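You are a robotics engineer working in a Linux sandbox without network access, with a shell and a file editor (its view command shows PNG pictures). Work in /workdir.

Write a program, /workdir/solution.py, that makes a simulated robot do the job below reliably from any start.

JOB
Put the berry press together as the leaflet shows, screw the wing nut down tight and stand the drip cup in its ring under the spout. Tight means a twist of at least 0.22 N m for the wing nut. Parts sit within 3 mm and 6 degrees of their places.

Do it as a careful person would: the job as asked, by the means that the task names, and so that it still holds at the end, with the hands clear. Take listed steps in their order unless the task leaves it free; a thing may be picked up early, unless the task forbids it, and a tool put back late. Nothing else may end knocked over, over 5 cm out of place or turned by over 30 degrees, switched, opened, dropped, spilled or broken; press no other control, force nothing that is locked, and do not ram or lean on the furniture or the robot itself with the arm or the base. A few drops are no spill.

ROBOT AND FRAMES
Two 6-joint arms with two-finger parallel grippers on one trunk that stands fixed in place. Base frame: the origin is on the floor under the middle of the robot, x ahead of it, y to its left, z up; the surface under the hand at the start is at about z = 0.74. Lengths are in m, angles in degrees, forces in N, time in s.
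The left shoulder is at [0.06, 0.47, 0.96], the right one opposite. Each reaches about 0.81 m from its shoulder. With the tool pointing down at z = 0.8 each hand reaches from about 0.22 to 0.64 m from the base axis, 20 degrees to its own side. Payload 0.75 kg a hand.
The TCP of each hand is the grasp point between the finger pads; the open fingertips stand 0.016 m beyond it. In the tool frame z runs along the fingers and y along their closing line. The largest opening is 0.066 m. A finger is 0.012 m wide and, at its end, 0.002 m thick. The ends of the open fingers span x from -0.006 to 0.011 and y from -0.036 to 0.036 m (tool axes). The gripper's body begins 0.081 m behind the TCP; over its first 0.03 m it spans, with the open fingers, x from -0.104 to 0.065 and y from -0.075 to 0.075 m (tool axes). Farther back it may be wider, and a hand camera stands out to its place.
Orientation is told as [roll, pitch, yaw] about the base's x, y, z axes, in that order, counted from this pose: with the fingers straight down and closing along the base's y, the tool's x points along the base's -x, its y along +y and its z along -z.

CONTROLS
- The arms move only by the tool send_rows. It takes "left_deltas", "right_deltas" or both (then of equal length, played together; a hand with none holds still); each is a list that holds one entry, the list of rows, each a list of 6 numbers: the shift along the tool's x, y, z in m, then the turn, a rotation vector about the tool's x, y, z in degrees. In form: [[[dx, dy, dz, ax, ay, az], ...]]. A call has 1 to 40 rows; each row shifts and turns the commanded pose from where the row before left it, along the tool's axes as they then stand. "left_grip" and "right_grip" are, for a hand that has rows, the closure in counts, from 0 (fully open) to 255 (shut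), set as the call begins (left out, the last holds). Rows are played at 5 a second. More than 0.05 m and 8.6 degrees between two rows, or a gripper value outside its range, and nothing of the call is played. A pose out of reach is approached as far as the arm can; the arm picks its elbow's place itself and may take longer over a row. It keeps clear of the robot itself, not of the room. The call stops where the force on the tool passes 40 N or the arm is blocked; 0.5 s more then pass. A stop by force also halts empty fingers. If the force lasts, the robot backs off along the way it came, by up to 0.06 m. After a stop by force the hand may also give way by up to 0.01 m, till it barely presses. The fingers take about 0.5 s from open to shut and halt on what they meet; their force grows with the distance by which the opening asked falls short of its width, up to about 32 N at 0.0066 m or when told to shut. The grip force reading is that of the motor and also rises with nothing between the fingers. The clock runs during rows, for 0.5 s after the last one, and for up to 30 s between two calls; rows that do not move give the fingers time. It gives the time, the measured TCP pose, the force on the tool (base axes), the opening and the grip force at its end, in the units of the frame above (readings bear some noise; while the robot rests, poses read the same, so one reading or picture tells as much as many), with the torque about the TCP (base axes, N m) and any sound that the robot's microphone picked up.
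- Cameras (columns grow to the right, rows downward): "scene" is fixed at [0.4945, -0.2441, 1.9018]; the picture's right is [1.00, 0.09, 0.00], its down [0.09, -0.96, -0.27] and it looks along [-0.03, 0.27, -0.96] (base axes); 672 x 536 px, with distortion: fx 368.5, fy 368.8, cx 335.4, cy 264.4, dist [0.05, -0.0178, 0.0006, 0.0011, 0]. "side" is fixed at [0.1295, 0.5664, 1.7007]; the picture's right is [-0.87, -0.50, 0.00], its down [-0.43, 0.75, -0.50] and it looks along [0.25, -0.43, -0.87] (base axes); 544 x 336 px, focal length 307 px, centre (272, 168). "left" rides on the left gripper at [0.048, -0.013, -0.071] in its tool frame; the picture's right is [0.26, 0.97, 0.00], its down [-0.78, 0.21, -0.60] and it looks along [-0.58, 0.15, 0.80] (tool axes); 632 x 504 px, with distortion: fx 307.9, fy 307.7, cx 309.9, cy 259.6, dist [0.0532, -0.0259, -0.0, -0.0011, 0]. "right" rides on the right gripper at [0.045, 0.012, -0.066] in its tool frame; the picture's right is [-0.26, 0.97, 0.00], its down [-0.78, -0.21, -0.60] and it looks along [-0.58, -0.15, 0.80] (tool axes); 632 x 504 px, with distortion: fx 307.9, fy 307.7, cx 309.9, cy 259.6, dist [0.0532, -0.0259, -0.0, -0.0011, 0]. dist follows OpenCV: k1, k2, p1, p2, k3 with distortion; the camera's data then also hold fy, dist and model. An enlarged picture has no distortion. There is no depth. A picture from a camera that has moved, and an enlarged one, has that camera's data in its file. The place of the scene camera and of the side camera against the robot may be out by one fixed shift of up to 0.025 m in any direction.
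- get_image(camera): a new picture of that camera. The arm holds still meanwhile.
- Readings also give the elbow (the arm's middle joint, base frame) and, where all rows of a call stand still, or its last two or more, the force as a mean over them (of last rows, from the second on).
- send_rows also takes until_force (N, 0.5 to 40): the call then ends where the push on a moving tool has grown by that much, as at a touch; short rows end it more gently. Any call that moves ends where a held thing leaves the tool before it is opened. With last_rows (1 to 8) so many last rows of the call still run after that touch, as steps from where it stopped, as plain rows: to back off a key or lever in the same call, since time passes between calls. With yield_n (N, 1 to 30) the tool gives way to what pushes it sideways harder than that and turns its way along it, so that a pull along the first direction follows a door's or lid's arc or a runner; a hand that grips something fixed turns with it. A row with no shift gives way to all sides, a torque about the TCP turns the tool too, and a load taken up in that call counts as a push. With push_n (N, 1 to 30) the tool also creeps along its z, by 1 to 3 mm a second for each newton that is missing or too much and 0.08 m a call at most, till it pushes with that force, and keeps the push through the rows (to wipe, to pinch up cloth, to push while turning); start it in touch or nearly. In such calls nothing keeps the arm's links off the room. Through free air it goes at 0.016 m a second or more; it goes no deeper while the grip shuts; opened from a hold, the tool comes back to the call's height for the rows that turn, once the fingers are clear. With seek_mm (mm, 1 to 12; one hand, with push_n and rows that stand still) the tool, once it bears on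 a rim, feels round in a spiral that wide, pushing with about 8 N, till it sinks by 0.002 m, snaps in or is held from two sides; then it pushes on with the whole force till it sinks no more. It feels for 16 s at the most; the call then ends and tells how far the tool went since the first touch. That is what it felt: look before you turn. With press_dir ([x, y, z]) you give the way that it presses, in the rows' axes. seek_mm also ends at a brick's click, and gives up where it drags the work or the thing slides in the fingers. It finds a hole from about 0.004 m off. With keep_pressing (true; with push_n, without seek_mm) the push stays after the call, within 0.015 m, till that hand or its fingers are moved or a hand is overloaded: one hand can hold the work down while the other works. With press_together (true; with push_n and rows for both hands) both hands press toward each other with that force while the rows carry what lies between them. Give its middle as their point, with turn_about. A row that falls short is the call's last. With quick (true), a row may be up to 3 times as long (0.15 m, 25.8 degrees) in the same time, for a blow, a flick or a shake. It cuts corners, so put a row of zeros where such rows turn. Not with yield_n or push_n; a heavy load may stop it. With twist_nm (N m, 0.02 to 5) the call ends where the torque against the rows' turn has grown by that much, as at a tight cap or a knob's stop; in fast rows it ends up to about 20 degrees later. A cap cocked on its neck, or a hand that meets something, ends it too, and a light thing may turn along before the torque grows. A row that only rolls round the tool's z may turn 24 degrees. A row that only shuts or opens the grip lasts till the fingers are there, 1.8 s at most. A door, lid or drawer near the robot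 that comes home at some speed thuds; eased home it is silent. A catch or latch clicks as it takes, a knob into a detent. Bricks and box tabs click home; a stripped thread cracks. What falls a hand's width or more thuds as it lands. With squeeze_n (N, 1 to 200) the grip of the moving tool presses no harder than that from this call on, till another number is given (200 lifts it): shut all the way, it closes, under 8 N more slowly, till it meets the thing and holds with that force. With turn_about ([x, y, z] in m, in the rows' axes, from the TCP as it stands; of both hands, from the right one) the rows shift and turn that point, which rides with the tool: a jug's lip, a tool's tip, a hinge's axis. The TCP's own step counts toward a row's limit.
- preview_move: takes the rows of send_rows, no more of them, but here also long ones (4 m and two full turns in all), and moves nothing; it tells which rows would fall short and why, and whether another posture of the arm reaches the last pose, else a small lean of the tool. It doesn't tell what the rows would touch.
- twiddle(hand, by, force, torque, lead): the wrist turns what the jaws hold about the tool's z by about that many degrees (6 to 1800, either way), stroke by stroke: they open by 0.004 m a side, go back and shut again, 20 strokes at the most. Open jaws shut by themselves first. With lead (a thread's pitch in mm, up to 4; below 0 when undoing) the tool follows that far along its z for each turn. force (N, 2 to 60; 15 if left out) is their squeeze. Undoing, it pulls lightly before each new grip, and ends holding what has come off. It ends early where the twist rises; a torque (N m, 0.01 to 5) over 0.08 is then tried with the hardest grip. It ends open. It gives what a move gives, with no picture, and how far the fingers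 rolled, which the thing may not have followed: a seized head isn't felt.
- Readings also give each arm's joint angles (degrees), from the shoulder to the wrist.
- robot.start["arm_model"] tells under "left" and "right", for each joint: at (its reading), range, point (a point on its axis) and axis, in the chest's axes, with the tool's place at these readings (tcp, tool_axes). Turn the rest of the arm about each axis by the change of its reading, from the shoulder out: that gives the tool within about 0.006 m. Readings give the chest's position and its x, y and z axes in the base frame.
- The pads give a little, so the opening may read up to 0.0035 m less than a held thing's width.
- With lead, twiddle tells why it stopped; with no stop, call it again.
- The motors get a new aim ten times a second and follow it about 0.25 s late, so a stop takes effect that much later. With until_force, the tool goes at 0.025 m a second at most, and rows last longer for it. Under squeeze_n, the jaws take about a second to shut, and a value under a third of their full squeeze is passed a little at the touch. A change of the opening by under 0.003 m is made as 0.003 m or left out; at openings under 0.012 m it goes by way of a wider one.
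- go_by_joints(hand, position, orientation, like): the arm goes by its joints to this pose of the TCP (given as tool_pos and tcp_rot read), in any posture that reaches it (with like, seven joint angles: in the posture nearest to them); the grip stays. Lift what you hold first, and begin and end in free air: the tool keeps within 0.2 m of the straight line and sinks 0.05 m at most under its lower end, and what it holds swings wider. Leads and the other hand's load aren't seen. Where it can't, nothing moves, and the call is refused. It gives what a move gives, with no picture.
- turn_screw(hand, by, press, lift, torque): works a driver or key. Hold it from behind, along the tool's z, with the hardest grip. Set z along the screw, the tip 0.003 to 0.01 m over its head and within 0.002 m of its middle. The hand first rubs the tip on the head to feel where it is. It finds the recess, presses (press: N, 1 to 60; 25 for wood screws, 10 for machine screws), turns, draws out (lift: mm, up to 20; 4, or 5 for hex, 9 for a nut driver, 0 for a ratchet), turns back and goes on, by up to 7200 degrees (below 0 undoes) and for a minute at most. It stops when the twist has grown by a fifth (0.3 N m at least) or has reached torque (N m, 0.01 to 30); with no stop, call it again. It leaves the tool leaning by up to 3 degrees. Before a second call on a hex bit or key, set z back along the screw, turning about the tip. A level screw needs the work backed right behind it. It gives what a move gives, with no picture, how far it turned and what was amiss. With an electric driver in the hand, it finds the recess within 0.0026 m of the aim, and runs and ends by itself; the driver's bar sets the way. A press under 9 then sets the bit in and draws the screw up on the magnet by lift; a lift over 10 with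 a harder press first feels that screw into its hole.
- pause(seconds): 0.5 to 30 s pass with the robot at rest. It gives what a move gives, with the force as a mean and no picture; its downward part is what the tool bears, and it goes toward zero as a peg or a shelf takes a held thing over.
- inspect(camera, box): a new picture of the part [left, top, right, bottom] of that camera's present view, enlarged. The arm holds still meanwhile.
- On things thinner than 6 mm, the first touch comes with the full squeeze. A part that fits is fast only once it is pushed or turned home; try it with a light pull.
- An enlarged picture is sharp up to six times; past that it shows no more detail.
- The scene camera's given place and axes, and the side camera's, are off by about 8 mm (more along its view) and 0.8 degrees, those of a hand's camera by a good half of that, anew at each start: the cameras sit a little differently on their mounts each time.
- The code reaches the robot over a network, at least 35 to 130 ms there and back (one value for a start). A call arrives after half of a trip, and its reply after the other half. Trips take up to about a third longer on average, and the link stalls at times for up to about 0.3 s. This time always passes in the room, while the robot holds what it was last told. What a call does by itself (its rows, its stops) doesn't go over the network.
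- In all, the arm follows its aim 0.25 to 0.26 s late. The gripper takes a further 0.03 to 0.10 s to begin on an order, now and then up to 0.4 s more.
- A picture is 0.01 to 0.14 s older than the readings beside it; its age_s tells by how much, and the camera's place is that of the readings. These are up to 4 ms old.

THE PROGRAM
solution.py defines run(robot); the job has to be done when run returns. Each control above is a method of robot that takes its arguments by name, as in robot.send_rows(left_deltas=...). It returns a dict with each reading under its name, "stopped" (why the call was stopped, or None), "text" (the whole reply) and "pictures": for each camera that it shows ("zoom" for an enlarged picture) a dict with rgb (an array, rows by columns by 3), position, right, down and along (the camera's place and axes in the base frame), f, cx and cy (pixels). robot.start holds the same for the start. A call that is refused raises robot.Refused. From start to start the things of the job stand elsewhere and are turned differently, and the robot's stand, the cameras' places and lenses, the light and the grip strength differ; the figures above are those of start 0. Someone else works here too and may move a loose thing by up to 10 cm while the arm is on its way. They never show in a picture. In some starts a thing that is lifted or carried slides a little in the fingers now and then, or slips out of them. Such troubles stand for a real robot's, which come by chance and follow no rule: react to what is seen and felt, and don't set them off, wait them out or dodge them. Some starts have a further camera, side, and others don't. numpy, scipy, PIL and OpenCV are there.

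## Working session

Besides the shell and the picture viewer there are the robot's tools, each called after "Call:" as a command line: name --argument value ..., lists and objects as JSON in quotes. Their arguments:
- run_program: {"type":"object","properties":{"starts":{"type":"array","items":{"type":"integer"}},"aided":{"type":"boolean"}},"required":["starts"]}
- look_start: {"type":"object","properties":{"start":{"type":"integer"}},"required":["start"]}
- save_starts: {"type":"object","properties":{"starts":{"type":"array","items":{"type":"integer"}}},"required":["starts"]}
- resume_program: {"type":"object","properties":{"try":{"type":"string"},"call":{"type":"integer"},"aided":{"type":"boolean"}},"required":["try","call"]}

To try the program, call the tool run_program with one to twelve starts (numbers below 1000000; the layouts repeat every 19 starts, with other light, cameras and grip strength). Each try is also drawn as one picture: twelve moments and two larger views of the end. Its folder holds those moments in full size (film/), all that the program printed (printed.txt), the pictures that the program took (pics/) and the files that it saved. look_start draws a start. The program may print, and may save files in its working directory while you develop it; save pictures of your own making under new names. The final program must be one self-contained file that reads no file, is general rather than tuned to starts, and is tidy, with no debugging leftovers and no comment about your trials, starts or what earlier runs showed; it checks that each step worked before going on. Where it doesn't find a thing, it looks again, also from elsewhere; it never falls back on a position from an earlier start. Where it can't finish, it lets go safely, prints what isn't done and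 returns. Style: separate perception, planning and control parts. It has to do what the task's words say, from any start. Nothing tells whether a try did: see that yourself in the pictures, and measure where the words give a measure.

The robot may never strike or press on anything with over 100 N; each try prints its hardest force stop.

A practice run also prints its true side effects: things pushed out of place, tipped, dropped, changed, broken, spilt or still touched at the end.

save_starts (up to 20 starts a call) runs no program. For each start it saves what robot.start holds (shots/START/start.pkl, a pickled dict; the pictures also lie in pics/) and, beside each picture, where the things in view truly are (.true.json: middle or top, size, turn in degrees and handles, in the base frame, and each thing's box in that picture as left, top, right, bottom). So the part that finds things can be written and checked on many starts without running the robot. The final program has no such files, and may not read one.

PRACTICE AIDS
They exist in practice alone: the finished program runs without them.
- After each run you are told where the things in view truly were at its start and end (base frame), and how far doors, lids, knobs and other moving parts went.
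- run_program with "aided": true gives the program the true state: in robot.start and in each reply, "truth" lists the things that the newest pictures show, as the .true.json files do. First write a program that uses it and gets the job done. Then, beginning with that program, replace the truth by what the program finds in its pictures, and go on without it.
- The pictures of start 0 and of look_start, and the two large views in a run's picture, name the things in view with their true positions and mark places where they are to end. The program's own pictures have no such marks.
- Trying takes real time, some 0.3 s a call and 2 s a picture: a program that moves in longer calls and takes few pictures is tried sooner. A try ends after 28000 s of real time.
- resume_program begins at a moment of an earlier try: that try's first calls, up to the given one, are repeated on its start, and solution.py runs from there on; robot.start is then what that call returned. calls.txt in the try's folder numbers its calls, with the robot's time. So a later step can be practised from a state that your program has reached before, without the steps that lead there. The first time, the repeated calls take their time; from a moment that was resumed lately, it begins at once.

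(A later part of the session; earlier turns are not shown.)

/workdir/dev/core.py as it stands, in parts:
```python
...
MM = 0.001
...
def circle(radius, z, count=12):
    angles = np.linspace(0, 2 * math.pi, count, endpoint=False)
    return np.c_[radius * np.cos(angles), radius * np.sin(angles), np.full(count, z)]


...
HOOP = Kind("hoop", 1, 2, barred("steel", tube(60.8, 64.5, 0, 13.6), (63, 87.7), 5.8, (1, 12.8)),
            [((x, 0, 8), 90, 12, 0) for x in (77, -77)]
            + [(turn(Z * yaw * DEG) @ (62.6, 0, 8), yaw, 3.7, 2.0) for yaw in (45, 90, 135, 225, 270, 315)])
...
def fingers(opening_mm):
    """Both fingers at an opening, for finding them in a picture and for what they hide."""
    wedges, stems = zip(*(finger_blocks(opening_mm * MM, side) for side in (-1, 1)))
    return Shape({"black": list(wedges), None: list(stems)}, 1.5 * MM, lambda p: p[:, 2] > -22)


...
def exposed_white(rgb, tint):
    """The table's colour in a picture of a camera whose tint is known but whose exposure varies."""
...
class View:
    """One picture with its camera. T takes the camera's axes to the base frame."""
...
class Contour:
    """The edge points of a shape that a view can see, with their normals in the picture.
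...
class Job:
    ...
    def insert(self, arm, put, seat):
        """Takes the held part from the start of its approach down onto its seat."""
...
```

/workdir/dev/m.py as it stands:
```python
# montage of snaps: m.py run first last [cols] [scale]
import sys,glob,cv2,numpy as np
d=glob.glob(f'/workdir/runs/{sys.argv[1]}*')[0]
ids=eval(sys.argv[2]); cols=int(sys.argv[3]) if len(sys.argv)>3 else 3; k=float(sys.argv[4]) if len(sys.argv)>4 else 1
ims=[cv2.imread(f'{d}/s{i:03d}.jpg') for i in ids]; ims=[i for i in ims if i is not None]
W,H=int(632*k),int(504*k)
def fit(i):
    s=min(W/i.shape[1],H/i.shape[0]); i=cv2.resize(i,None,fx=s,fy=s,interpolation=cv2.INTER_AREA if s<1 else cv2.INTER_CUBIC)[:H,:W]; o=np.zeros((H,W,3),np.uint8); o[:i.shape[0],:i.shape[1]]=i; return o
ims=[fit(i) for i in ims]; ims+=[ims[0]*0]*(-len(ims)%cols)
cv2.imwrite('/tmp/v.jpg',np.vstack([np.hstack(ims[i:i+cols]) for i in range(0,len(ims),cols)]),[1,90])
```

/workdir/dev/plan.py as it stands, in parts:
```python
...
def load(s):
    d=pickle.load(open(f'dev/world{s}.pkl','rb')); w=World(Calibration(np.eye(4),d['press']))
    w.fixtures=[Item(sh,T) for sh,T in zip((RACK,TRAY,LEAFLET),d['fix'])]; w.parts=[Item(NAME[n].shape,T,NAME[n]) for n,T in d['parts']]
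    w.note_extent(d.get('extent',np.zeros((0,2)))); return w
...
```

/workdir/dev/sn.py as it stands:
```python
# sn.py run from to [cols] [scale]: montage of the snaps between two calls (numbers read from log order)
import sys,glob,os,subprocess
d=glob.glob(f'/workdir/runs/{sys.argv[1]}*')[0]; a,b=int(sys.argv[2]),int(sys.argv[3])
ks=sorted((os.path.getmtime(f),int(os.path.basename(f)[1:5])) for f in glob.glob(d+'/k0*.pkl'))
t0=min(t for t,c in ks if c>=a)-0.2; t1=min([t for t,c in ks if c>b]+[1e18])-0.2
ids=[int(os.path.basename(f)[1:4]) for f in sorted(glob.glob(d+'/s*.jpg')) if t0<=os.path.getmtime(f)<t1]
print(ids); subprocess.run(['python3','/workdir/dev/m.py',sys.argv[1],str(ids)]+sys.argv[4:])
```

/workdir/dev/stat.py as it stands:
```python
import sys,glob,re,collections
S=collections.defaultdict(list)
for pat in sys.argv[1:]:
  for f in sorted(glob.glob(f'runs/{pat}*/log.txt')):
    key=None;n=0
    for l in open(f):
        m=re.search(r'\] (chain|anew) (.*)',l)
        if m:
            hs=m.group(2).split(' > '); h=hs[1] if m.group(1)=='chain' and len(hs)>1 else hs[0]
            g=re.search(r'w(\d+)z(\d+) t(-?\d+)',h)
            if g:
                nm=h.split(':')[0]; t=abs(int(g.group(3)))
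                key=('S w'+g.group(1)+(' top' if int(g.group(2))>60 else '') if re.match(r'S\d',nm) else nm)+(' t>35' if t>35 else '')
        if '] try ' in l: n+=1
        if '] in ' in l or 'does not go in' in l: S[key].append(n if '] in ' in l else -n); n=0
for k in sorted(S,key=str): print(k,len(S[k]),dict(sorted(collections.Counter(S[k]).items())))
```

```bash
cd /workdir; python3 dev/stat.py 037; grep -n "" runs/037_start31/log.txt | awk '/##### hoop/{f=1} /##### lower/{f=0} f' | grep -v "  lower" | cut -c1-220
```

```text
S w14 32 {1: 24, 2: 6, 3: 1, 4: 1}
S w32 t>35 6 {1: 5, 2: 1}
S w6 top 1 {1: 1}
S w6 top t>35 1 {4: 1}
drip  5 {1: 4, 2: 1}
hoop 5 {1: 5}
lower 3 {1: 3}
lower t>35 2 {1: 1, 2: 1}
press 2 {1: 1, 2: 1}
press t>35 3 {1: 3}
sieve 1 {1: 1}
sieve t>35 4 {1: 3, 2: 1}
thrus 2 {1: 2}
thrus t>35 3 {1: 3}
upper 3 {1: 3}
upper t>35 2 {2: 2}
wing  2 {1: 2}
wing  t>35 3 {1: 1, 2: 1, 3: 1}
246:[486 c370] ##### hoop
247:[486 c370] ===== at[57,44]:l 0.4 w12z9 t-7 o34 > hoop:l 0.2 w12z9 t-10 o27
248:[490 c373] see hoop 0.77 0.43 [0.3, -5.1, 0.0]mm [3.0, -5.4, 1.2]deg
249:[490 c373] chain at[57,43]:l 0.3 w12z9 t-12 o34 > hoop:l 0.2 w12z9 t-10 o27
250:[492 c376] see hoop 0.74 0.44 [-1.1, -1.1, -0.4]mm [1.4, -0.3, 1.7]deg
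251:[493 c379] at part [0.3, -1.0, -0.8]
252:[495 c381] closed [11.5, 12.0]
253:[502 c386] held 1 0.28 0.36 [0.3, -0.1, 16.9]mm [2.0, -7.0, -0.9]deg [0.38, 0.51, 0.6]
254:[502 c386] press 0.86 0.19 [2.3, -2.5, 1.7]mm [-0.1, -0.2, 0.1]deg [0.17, 0.21, 0.37]
255:[504 c387] held 1 0.33 0.4 [-5.9, 0.6, 35.6]mm [1.2, -23.8, -0.1]deg [0.15, 0.4, 0.54]
256:[504 c387] press 0.85 0.18 [2.3, -2.7, 1.9]mm [-0.1, -0.2, 0.1]deg [0.17, 0.21, 0.37]
257:[504 c387] TROUBLE hoop the hoop and its place cannot be made out
258:[508 c390] held 1 0.3 0.37 [-3.9, -0.1, 28.4]mm [1.2, -18.6, -0.6]deg [0.23, 0.36, 0.57]
259:[508 c390] press 0.82 0.2 [2.2, -2.3, 1.7]mm [-0.1, -0.2, 0.0]deg [0.17, 0.21, 0.36]
260:[510 c391] held 1 0.32 0.4 [-3.2, -1.7, 24.1]mm [0.9, -7.1, -1.4]deg [0.39, 0.41, 0.53]
261:[510 c391] press 0.83 0.2 [2.3, -2.4, 1.6]mm [-0.1, -0.3, 0.0]deg [0.17, 0.21, 0.36]
262:[510 c391] TROUBLE hoop the hoop and its place cannot be made out
263:[517 c395] held 1 0.76 0.72 [-3.2, -1.0, 27.2]mm [-3.0, -15.9, 0.1]deg [0.19, 0.14, 0.25]
264:[517 c395] slip [-0.8, 1.7, 5.6]mm [-3.0, 15.9, -0.5]deg
265:[517 c395] anew hoop:l 0.2 w12z15 t6 o27
266:[523 c399] held 0 0.16 0.22 [3.1, 0.3, -3.4]mm [-1.1, 2.6, -0.2]deg [0.38, 0.24, 0.69]
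267:[523 c399] press 0.75 0.3 [1.3, -2.2, 1.5]mm [-0.0, -0.1, 0.1]deg [0.22, 0.28, 0.32]
268:[525 c400] held 0 0.16 0.21 [2.5, -1.1, -1.1]mm [0.8, 1.0, -0.8]deg [0.37, 0.23, 0.72]
269:[525 c400] press 0.75 0.3 [1.4, -2.2, 1.7]mm [-0.1, -0.1, 0.0]deg [0.23, 0.28, 0.32]
270:[525 c400] TROUBLE hoop the hoop and its place cannot be made out
271:[530 c403] held 0 0.2 0.25 [2.1, 4.5, 3.8]mm [-0.9, -2.1, 2.8]deg [0.27, 0.21, 0.72]
272:[530 c403] press 0.78 0.29 [1.2, -2.3, 1.5]mm [-0.1, -0.1, 0.1]deg [0.22, 0.29, 0.32]
273:[531 c404] held 0 0.21 0.24 [2.3, -1.1, 4.1]mm [0.9, -2.6, -0.9]deg [0.28, 0.2, 0.67]
274:[531 c404] press 0.77 0.29 [1.5, -2.4, 1.8]mm [-0.1, -0.1, 0.1]deg [0.23, 0.29, 0.31]
275:[531 c404] TROUBLE hoop the hoop and its place cannot be made out
276:[534 c405] STOP time_s: 802.6
277:left_tool_pos: [0.618, 0.4418, 0.8544]
278:left_tcp_rot: [-3.5, 6.5, 149.9]
279:left_contact_force: [2.1, 0.4, 0.7]
280:left_mean force: [-2.7, 0.53, 1.93]
281:left_wrist_torque: [0.08, 0.09, -0.01]
282:left_width: 0.0
283:left_gripper_force: 26.5
284:left_joint angles: [3.0, 42.4, 0.0, 64.8, -0.2, 65.4, 153.1]
285:left_elbow: [0.3061, 0.4571, 1.1412]
286:right_tool_pos: [0.249, -0.597, 1.3075]
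287:right_tcp_rot: [4.8, -39
288:[534 c405] TROUBLE hoop the left arm stopped: stopped in row 18 (left hand): the held thing left the tool; the commanded pose is now the measured one
289:[537 c408] anchor [4.9, -1.2, -3.0]mm [-0.1, 1.5, -0.1]deg [0.6, -0.2, -3.7]mm [-0.4, 0.6, 0.1]deg
290:[546 c425] follow 0.8 [-0.2, 0.1, 0.0]mm [-0.0, -0.0, 0.1]deg
291:[556 c425] survey [] 16
292:[556 c425] ===== at[57,34]:l 0.1 w12z9 t3 o34 > hoop:l 0.2 w12z9 t5 o27
293:[561 c426]   miss left [-1.4, -5.3, -17.4] [0.8, -2.2, 0.7, -0.5, -0.2, 0.3] [-0.7, 1.0, -0.8, 0.6, 0.2, -0.3] [-1.0, 41.0, 65.0, -1.0, 75.0, -76.0]
294:[563 c428] see hoop 0.9 0.42 [6.0, -3.6, 0.6]mm [2.7, 1.8, 0.4]deg
295:[563 c428] chain at[58,34]:l 0.2 w12z9 t-4 o34 > hoop:l 0.2 w12z9 t5 o27
296:[565 c431] see hoop 0.89 0.45 [0.1, -0.1, -0.1]mm [0.5, 0.2, 0.0]deg
297:[567 c434] at part [-0.2, 0.5, 0.2]
298:[568 c436] closed [11.5, 12.0]
299:[575 c441] held 0 0.56 0.6 [0.2, -0.4, 0.8]mm [-2.7, -1.2, 0.0]deg [0.2, 0.18, 0.46]
300:[575 c441] press 0.8 0.28 [1.6, -2.1, 1.7]mm [0.1, -0.2, 0.2]deg [0.21, 0.25, 0.31]
301:[575 c441] slip [0.1, 1.0, -4.1]mm [-2.7, 1.2, 0.2]deg
302:[575 c441] anew hoop:l 0.2 w12z5 t7 o27
303:[578 c444] held 0 0.65 0.65 [-0.1, -0.3, 0.6]mm [-1.0, -0.8, -0.4]deg [0.17, 0.15, 0.4]
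304:[578 c444] press 0.8 0.3 [0.9, -2.3, 1.4]mm [-0.0, -0.0, 0.0]deg [0.22, 0.26, 0.29]
305:[578 c444] slip [0.0, 0.0, -0.5]mm [-1.0, 0.8, -0.3]deg
306:[581 c447] held 0 0.61 0.61 [0.5, 0.1, -1.0]mm [1.1, 0.5, 0.4]deg [0.21, 0.13, 0.35]
307:[581 c447] press 0.72 0.15 [1.1, -2.8, 1.7]mm [-0.3, -0.2, 0.3]deg [0.18, 0.28, 0.24]
308:[583 c450] try 0 [0.2, 0.6, 17.9]mm [0.4, 0.0, 0.0]deg
313:[587 c454] in 0 [-0.6, -1.6, 8.3]mm [-0.2, 0.3, 0.0]deg
317:[590 c457] down [-1.4, -2.9, 3.6]mm [-0.7, 0.7, 0.0]deg
318:[593 c461] press 0.8 0.23 [1.2, -2.2, 1.5]mm [-0.0, -0.1, 0.1]deg [0.16, 0.2, 0.28]
319:[593 c461] seated 0.74 0.72 0.33 [-0.4, -0.1, 0.5]mm [0.4, 0.3, -0.3]deg
320:[593 c461] ##### press plate
321:[593 c461] ===== at[44,-13]:l 0.9 w34z50 t45 o56 > press:l 0.9 w34z50 t45 o49
322:[600 c465] see press plate 0.87 0.89 [-1.1, -2.7, 4.7]mm [-0.3, 0.1, -0.3]deg
323:[600 c465] chain at[44,-14]:l 0.9 w34z50 t45 o56 > press:l 0.9 w34z50 t45 o49
324:[603 c468] see press plate 0.11 0.93 [-5.3, -5.5, 1.9]mm [-0.5, 0.2, -0.3]deg
325:[603 c468] TROUBLE press plate the press plate is not where it was
326:[617 c488] follow 0.8 [-0.2, 0.1, 0.0]mm [-0.0, -0.0, 0.1]deg
327:[622 c488] survey [] 16
328:[622 c488] ===== at[38,-17]:l 0.9 w34z50 t45 o56 > press:l 0.9 w34z50 t45 o49
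329:[627 c491] see press plate 0.89 0.84 [-1.1, -1.8, 1.6]mm [-0.3, 0.1, -0.0]deg
330:[628 c491] chain at[38,-17]:l 0.9 w34z50 t45 o56 > press:l 0.9 w34z50 t45 o49
331:[630 c494] see press plate 0.94 0.92 [0.5, -0.7, 0.4]mm [-0.2, 0.0, 0.0]deg
332:[632 c497] at part [-0.1, 0.6, -0.6]
333:[634 c499] closed [31.9, 34.0]
334:[641 c504] held 0 0.82 0.83 [0.3, -0.1, -0.1]mm [0.0, -0.2, 0.0]deg [0.09, 0.07, 0.14]
335:[641 c504] press 0.86 0.23 [-0.8, -1.0, 2.0]mm [0.3, 0.2, -0.1]deg [0.26, 0.12, 0.41]
336:[641 c504] slip [0.1, -0.6, -0.8]mm [0.2, 0.1, -0.1]deg
337:[644 c507] held 0 0.8 0.79 [0.0, -0.0, 0.0]mm [0.0, 0.0, 0.0]deg [0.09, 0.07, 0.14]
338:[644 c507] press 0.87 0.25 [-0.8, -0.9, 1.8]mm [0.3, 0.3, -0.1]deg [0.25, 0.11, 0.37]
339:[647 c510] try 0 [0.5, -0.4, 111.6]mm [-0.1, 0.0, -0.0]deg
343:[651 c513] in 0 [0.7, 0.0, 100.5]mm [-0.1, 0.0, 0.0]deg
356:[671 c525] down [-0.7, -0.2, 0.8]mm [-0.1, 0.3, 0.4]deg
357:[675 c529] press 0.7 0.29 [0.4, -1.6, 1.8]mm [0.4, 0.2, -0.1]deg [0.14, 0.09, 0.18]
358:[675 c529] seated 0.93 0.93 0.76 [-0.4, 0.1, 0.5]mm [-0.1, 0.1, 0.0]deg
```

View /workdir/runs/037_start44/film.png

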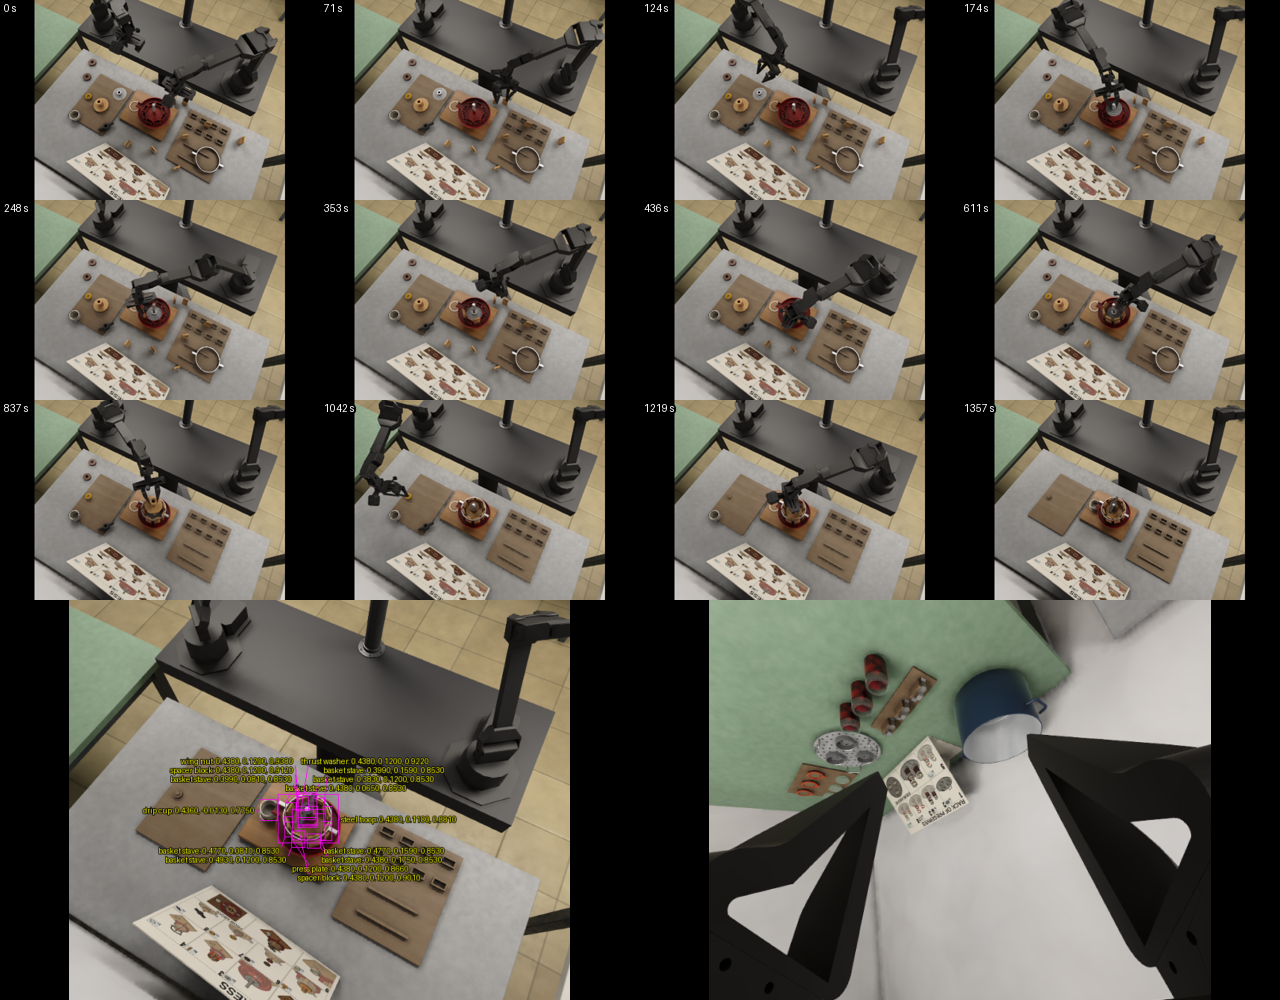

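```bash
cd /workdir; python3 dev/sn.py 037_start31 370 447 4 0.6
```

```text
[54, 55, 56, 57, 58, 59, 60, 61, 62, 63, 64, 65, 66, 67, 68, 69, 70, 71]
```

View /tmp/v.jpg

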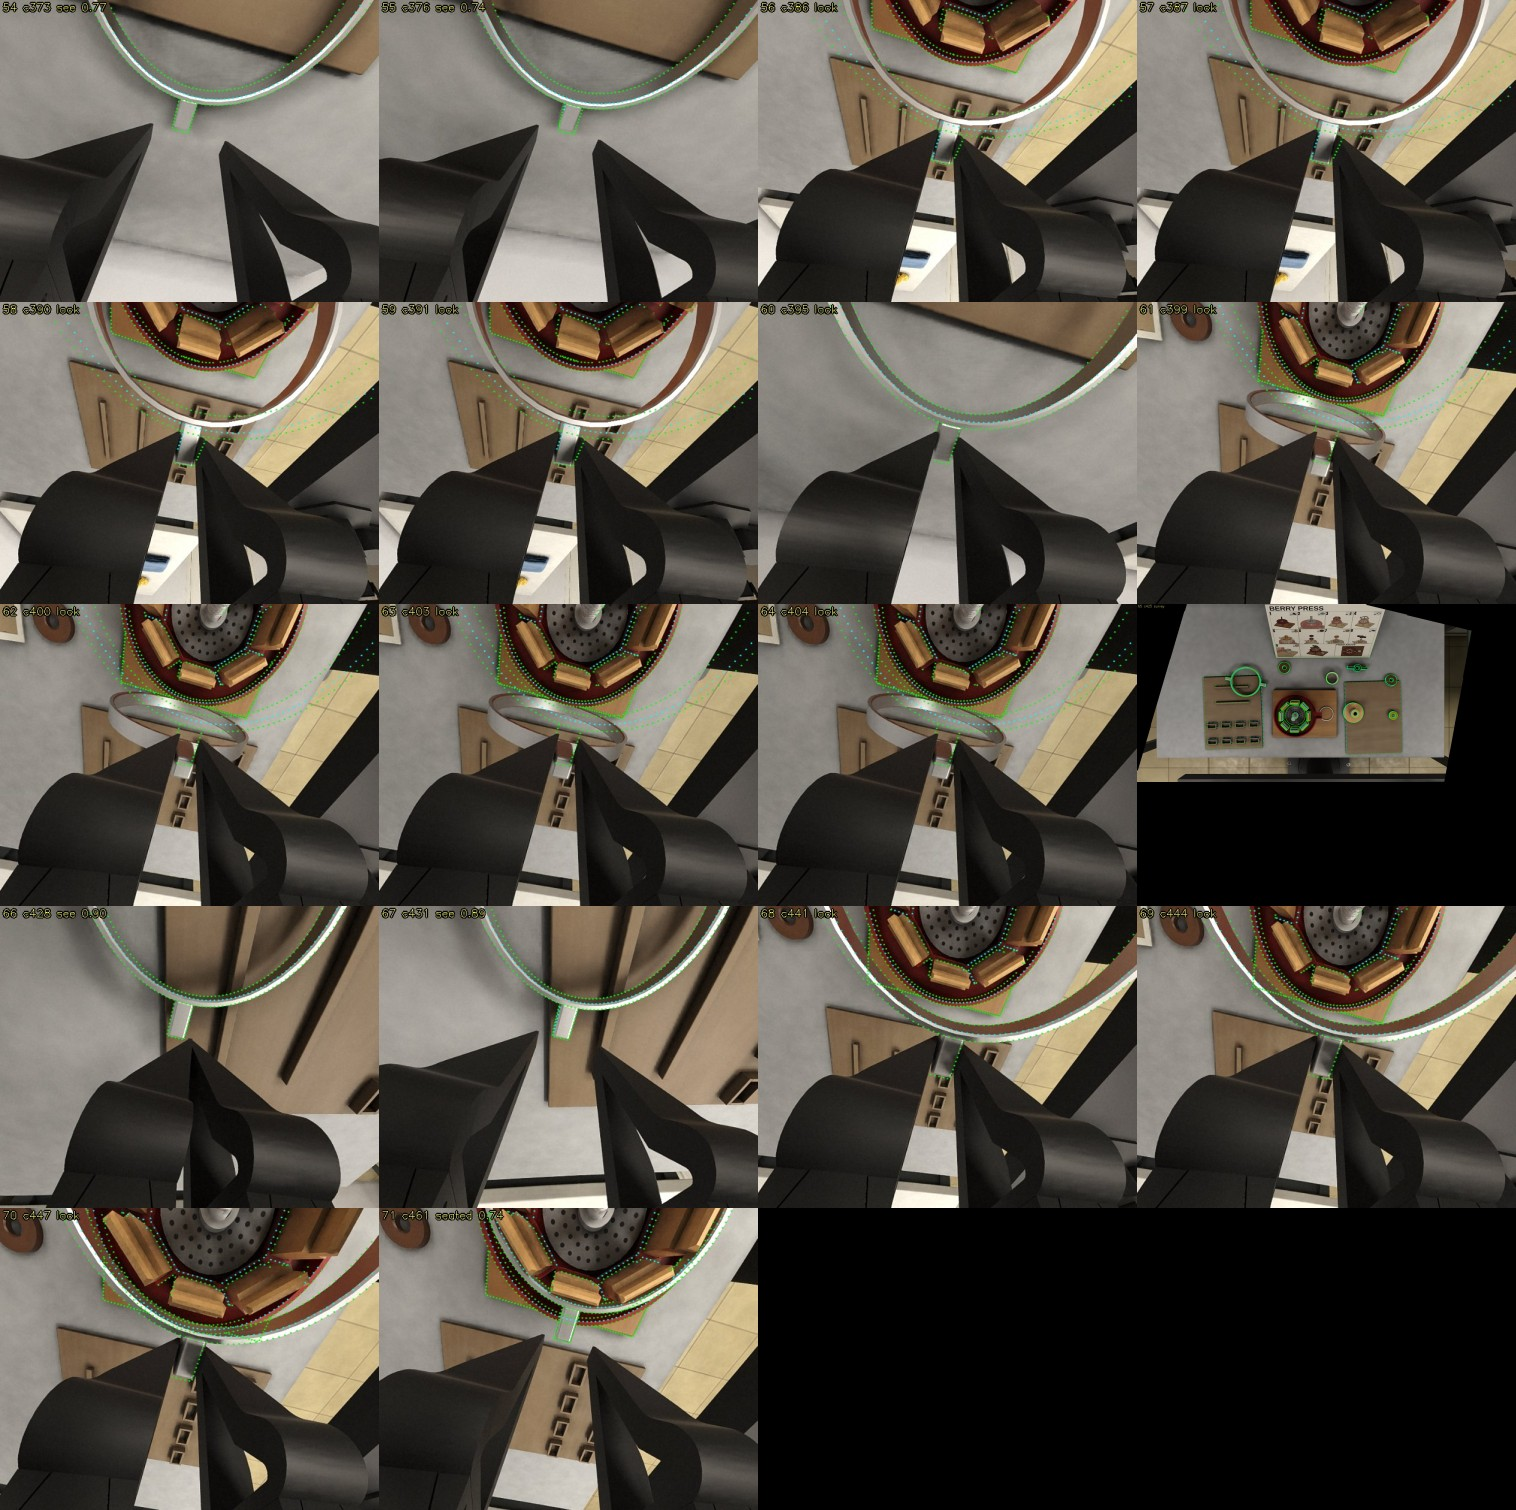

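```bash
cd /workdir; for d in runs/02[5-9]* runs/03*; do [ -f $d/log.txt ] || continue; awk -v d=$d '/##### hoop/{f=1} /##### press/{f=0} f&&/\] (chain|slip|held|closed|TROUBLE)/' $d/log.txt | sed -e 's/^\[[^]]*\] //' -e 's/deg \[.*//' | head -6 | cut -c1-75 | tr '\n' '|' | sed -e "s#^#${d#runs/} #" | cut -c1-330; echo; done | grep -v '^$'
```

```text
029_start23 chain at[53,41]:l 0.0 w12z9 t-2 o34 > hoop:l 0.0 w12z9 t-0 o27|closed [11.4, 12.0]|held 0 0.32 0.44 [-0.6, -1.9, 1.7]mm [0.4, 0.7, -1.5]|held 1 0.46 0.53 [0.7, 1.4, 6.0]mm [2.1, -5.0, 0.3]|slip [0.5, -1.4, -2.4]mm [2.1, 5.1, 0.3]deg|held 0 0.69 0.7 [-0.1, -1.4, 2.7]mm [-3.2, -3.0, -2.2]|
029_start33 chain at[52,49]:l 0.0 w12z9 t-4 o34 > hoop:l 0.0 w12z9 t5 o27|closed [11.6, 12.0]|held 0 0.65 0.67 [1.8, -1.6, -0.5]mm [-0.7, 1.7, 0.8]|slip [1.5, 0.5, -3.1]mm [-0.6, -1.8, 0.9]deg|held 0 0.66 0.68 [-0.1, -0.2, 0.1]mm [-0.1, -0.1, 0.2]|
029_start35 chain at[53,54]:l 0.0 w12z9 t8 o34 > hoop:l 0.0 w12z9 t0 o27|closed [11.5, 12.0]|held 0 0.62 0.65 [1.2, 0.0, -0.3]mm [-0.5, 1.4, -0.5]|slip [1.4, 0.7, -3.4]mm [-0.5, -1.5, -0.5]deg|held 0 0.68 0.73 [0.2, -0.3, -0.0]mm [-0.5, 0.2, 0.3]|
029_start37 chain at[60,34]:l 0.1 w12z9 t5 o34 > hoop:l 0.0 w12z9 t10 o27|closed [11.5, 12.0]|held 0 0.73 0.73 [-0.4, -0.3, -0.4]mm [-1.3, -0.4, 0.0]|slip [-1.1, 0.8, -2.3]mm [-1.3, 0.6, 0.3]deg|held 0 0.68 0.66 [0.1, -0.1, -0.4]mm [0.5, -0.1, 0.3]|
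030_start24 chain at[55,59]:l 0.0 w12z9 t4 o34 > hoop:l 0.0 w12z9 t-0 o27|closed [11.5, 12.0]|held 0 0.67 0.69 [1.2, -1.2, -0.1]mm [-0.3, 0.2, 0.5]|slip [-0.3, 0.6, -1.7]mm [-0.3, -0.2, 0.5]deg|held 0 0.61 0.64 [0.0, 0.2, 0.0]mm [-0.1, 0.0, -0.1]|
030_start38 chain at[48,34]:l 0.0 w12z9 t6 o34 > hoop:l 0.0 w12z9 t10 o27|closed [11.5, 12.0]|held 0 0.66 0.65 [0.8, -0.5, 0.2]mm [-1.4, -0.3, -0.1]|slip [0.1, 0.9, -1.3]mm [-1.4, 0.5, 0.1]deg|held 0 0.72 0.7 [0.1, -0.1, -0.2]mm [0.2, -0.1, 0.1]|
030_start39 chain at[59,30]:l 1.3 w12z10 t14 sk-13 o40 > hoop:l 0.1 w12z10 t15 o27|closed [11.6, 12.0]|TROUBLE hoop the left arm stopped: stopped in row 6 (left hand): the held t|chain at[59,29]:l 0.1 w12z9 t12 o34 > hoop:l 0.0 w12z9 t10 o27|closed [11.6, 12.0]|TROUBLE hoop the left arm did not get there|
030_start41 chain at[47,48]:l 0.0 w12z9 t10 o34 > hoop:l 0.0 w12z9 t0 o27|closed [11.9, 12.0]|held 0 0.53 0.55 [0.5, 0.0, 2.7]mm [-2.4, -2.5, 0.3]|slip [0.2, 0.8, -1.2]mm [-2.4, 2.7, 0.4]deg|held 0 0.56 0.71 [0.2, -0.4, 0.0]mm [-0.7, -0.1, -0.3]|
032_start25 chain at[51,48]:l 0.0 w12z9 t1 o34 > hoop:l 0.0 w12z9 t5 o27|closed [11.6, 12.0]|held 0 0.78 0.77 [0.9, -1.4, -1.6]mm [-0.1, 1.1, 0.4]|slip [0.1, 0.8, -2.8]mm [-0.0, -1.0, 0.4]deg|held 0 0.69 0.72 [-0.0, 0.0, 0.1]mm [-0.2, 0.1, -0.0]|
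032_start26 chain at[56,32]:l 0.1 w12z9 t-2 o34 > hoop:l 0.0 w12z9 t10 o27|closed [11.7, 12.0]|held 0 0.65 0.64 [1.7, 0.1, 0.4]mm [-1.0, -1.5, 0.2]|slip [3.2, 0.6, -3.6]mm [-0.9, 1.2, 0.4]deg|held 0 0.7 0.69 [-0.1, -0.1, 0.2]mm [-0.4, -0.2, -0.1]|slip [0.0, 0.0, -0.1]mm [-0.4, 0.2, -0.0]deg|
032_start27 chain at[66,27]:l 1.3 w4z10 t22 o26 > spot[45,53]:l 1.2 w4z10 t25 o19 > spo|closed [3.1, 3.7]|held 0 0.93 0.91 [0.8, 0.2, 4.9]mm [-1.8, 1.1, 0.6]|slip [0.7, -0.1, 2.1]mm [1.4, 0.9, 1.3]deg|held 0 0.74 0.78 [-1.8, 1.5, 5.0]mm [-4.8, -0.3, -1.9]|chain at[45,53]:l 0.4 w12z10 t35 o34 > hoop:l 0.6 w12z10 t35 o27|
032_start29 chain at[53,41]:l 0.0 w12z9 t-2 o34 > hoop:l 0.0 w12z9 t-0 o27|closed [11.5, 12.0]|held 0 0.41 0.49 [-1.5, -1.7, 2.3]mm [0.1, 2.4, 1.4]|held 0 0.47 0.55 [-1.0, -1.5, 1.6]mm [-3.3, 2.6, 1.5]|slip [-0.6, -0.3, -4.1]mm [-3.3, -2.8, 1.5]deg|held 0 0.43 0.48 [1.3, 0.4, 4.7]mm [-1.7, 4.3, -0.1]|
032_start47 chain at[52,14]:l 0.3 w12z10 t25 o34 > hoop:l 0.4 w12z10 t25 o27|closed [11.5, 12.0]|held 0 0.79 0.8 [-0.5, -0.1, -0.3]mm [-0.8, -0.7, -0.0]|slip [-1.3, 0.7, -1.5]mm [-0.7, 0.8, 0.3]deg|held 0 0.69 0.72 [0.4, -0.1, -0.8]mm [1.0, 0.2, 0.7]|
034_start30 chain at[53,10]:l 0.8 w12z10 t31 o34 > hoop:l 1.0 w12z10 t35 o27|closed [11.3, 12.0]|held 0 0.72 0.76 [-1.7, -0.0, 3.6]mm [-0.5, -4.9, 0.1]|slip [-0.5, 0.6, -2.1]mm [-0.4, 4.9, 0.4]deg|held 0 0.61 0.68 [-0.4, -0.0, 0.2]mm [0.0, -0.5, 0.1]|
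034_start32 chain at[58,42]:l 0.6 w12z9 t15 o34 > hoop:l 0.2 w12z9 t5 o27|closed [11.5, 12.0]|held 0 0.62 0.64 [0.7, -0.7, 0.0]mm [-1.3, -0.6, -0.2]|slip [1.0, 0.8, -0.3]mm [-1.3, 0.7, -0.1]deg|held 0 0.71 0.69 [0.0, -0.1, -0.3]mm [-0.0, 0.3, -0.1]|
034_start34 chain at[55,19]:l 0.3 w12z10 t21 o34 > hoop:l 0.6 w12z10 t25 o27|closed [11.8, 12.0]|held 0 0.84 0.82 [-1.0, 0.2, 0.2]mm [-1.2, -1.4, -0.0]|slip [-1.0, 0.7, -0.9]mm [-1.1, 1.3, 0.5]deg|held 0 0.71 0.71 [0.2, -0.0, -0.3]mm [0.3, 0.4, 0.2]|
034_start36 chain at[53,32]:l 0.4 w12z10 t23 o34 > hoop:l 0.6 w12z10 t30 o27|closed [11.8, 12.0]|held 0 0.8 0.8 [-3.4, 0.8, 0.8]mm [-1.7, -4.8, 0.1]|slip [-2.2, 0.6, -5.5]mm [-1.4, 4.9, 1.0]deg|held 0 0.83 0.83 [-0.0, -0.0, -0.1]mm [0.1, -0.2, -0.0]|slip [-0.1, -0.0, -0.2]mm [0.1, 0.2, -0.1]deg|
037_start31 chain at[57,43]:l 0.3 w12z9 t-12 o34 > hoop:l 0.2 w12z9 t-10 o27|closed [11.5, 12.0]|held 1 0.28 0.36 [0.3, -0.1, 16.9]mm [2.0, -7.0, -0.9]|held 1 0.33 0.4 [-5.9, 0.6, 35.6]mm [1.2, -23.8, -0.1]|TROUBLE hoop the hoop and its place cannot be made out|held 1 0.3 0.37 [-3.9, -0.1, 28.4]mm [1.2, -18.6, -0.6]|
037_start42 chain at[53,41]:l 0.2 w12z9 t4 o34 > hoop:l 0.2 w12z9 t5 o27|closed [11.5, 12.0]|held 0 0.62 0.65 [-0.5, -0.0, 1.3]mm [-2.3, -1.0, 0.1]|slip [-1.5, 0.8, -1.6]mm [-2.2, 1.3, 0.3]deg|held 0 0.62 0.62 [0.2, -0.1, -0.5]mm [0.6, 0.0, 0.1]|
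037_start43 chain at[55,60]:l 0.3 w12z9 t-5 o34 > hoop:l 0.2 w12z9 t5 o27|closed [11.5, 12.0]|held 0 0.58 0.63 [-0.5, -0.4, 1.7]mm [-2.7, -0.3, -0.3]|slip [1.3, 0.6, -1.7]mm [-2.7, -0.1, -0.1]deg|held 0 0.56 0.57 [0.2, -0.2, -0.5]mm [0.2, 0.1, 0.0]|
037_start44 chain at[51,49]:l 0.1 w12z9 t-3 o34 > hoop:l 0.2 w12z9 t5 o27|closed [11.6, 12.0]|held 0 0.58 0.63 [0.5, 0.1, 1.2]mm [-2.6, -1.1, 0.1]|slip [0.4, 0.7, -1.9]mm [-2.6, 1.2, 0.3]deg|held 0 0.56 0.57 [0.4, -0.3, -1.0]mm [0.5, 0.1, 0.1]|
037_start45 chain at[57,32]:l 0.1 w12z9 t2 o34 > hoop:l 0.2 w12z9 t10 o27|closed [11.6, 12.0]|held 0 0.67 0.68 [-1.0, 0.2, 6.3]mm [-1.0, -5.1, 0.3]|slip [2.8, 0.6, -2.9]mm [-0.9, 4.6, 0.5]deg|held 0 0.78 0.77 [-0.0, -0.0, 0.1]mm [-0.4, 0.1, -0.3]|slip [-0.0, -0.1, 0.3]mm [-0.5, -0.1, -0.2]deg|
```

```bash
cd /workdir; cat > /tmp/a.py <<'E'
import sys,glob; sys.path.insert(0,'dev')
from core import *
import pickle
L=[]
for f in sorted(glob.glob('runs/029*/k*_look.pkl')+glob.glob('runs/03[0-7]*/k*_look.pkl')):
    k=pickle.load(open(f,'rb'))
    if k['kind']=='hoop': L.append(f)
print(len(L)); pickle.dump(L,open('/tmp/hooplooks.pkl','wb'))
ims=[]
for run in ('032_start29','037_start42'):
    f=[f for f in L if run in f][0]; k=pickle.load(open(f,'rb'))
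    v=View(dict(k['pic'],rgb=k['raw']),exposed_white(k['raw'],k['tint']),k['T'])
    S=2.4; im=cv2.resize(np.ascontiguousarray(k['raw'][:300,:,::-1]),None,fx=S,fy=S,interpolation=cv2.INTER_CUBIC)
    c=Contour(v,HOOP.shape,k['P'],[(fingers(round(k['opening']/MM)),k['pose'])],700)
    for p,cr in zip(c.pixels,c.crease): cv2.circle(im,(int((p[0]+.5)*S),int((p[1]+.5)*S)),2,(255,255,0) if cr else (0,255,0),-1)
    ims.append(im)
cv2.imwrite('/tmp/v.jpg',np.vstack(ims))
E
python3 /tmp/a.py
```

```text
66
```

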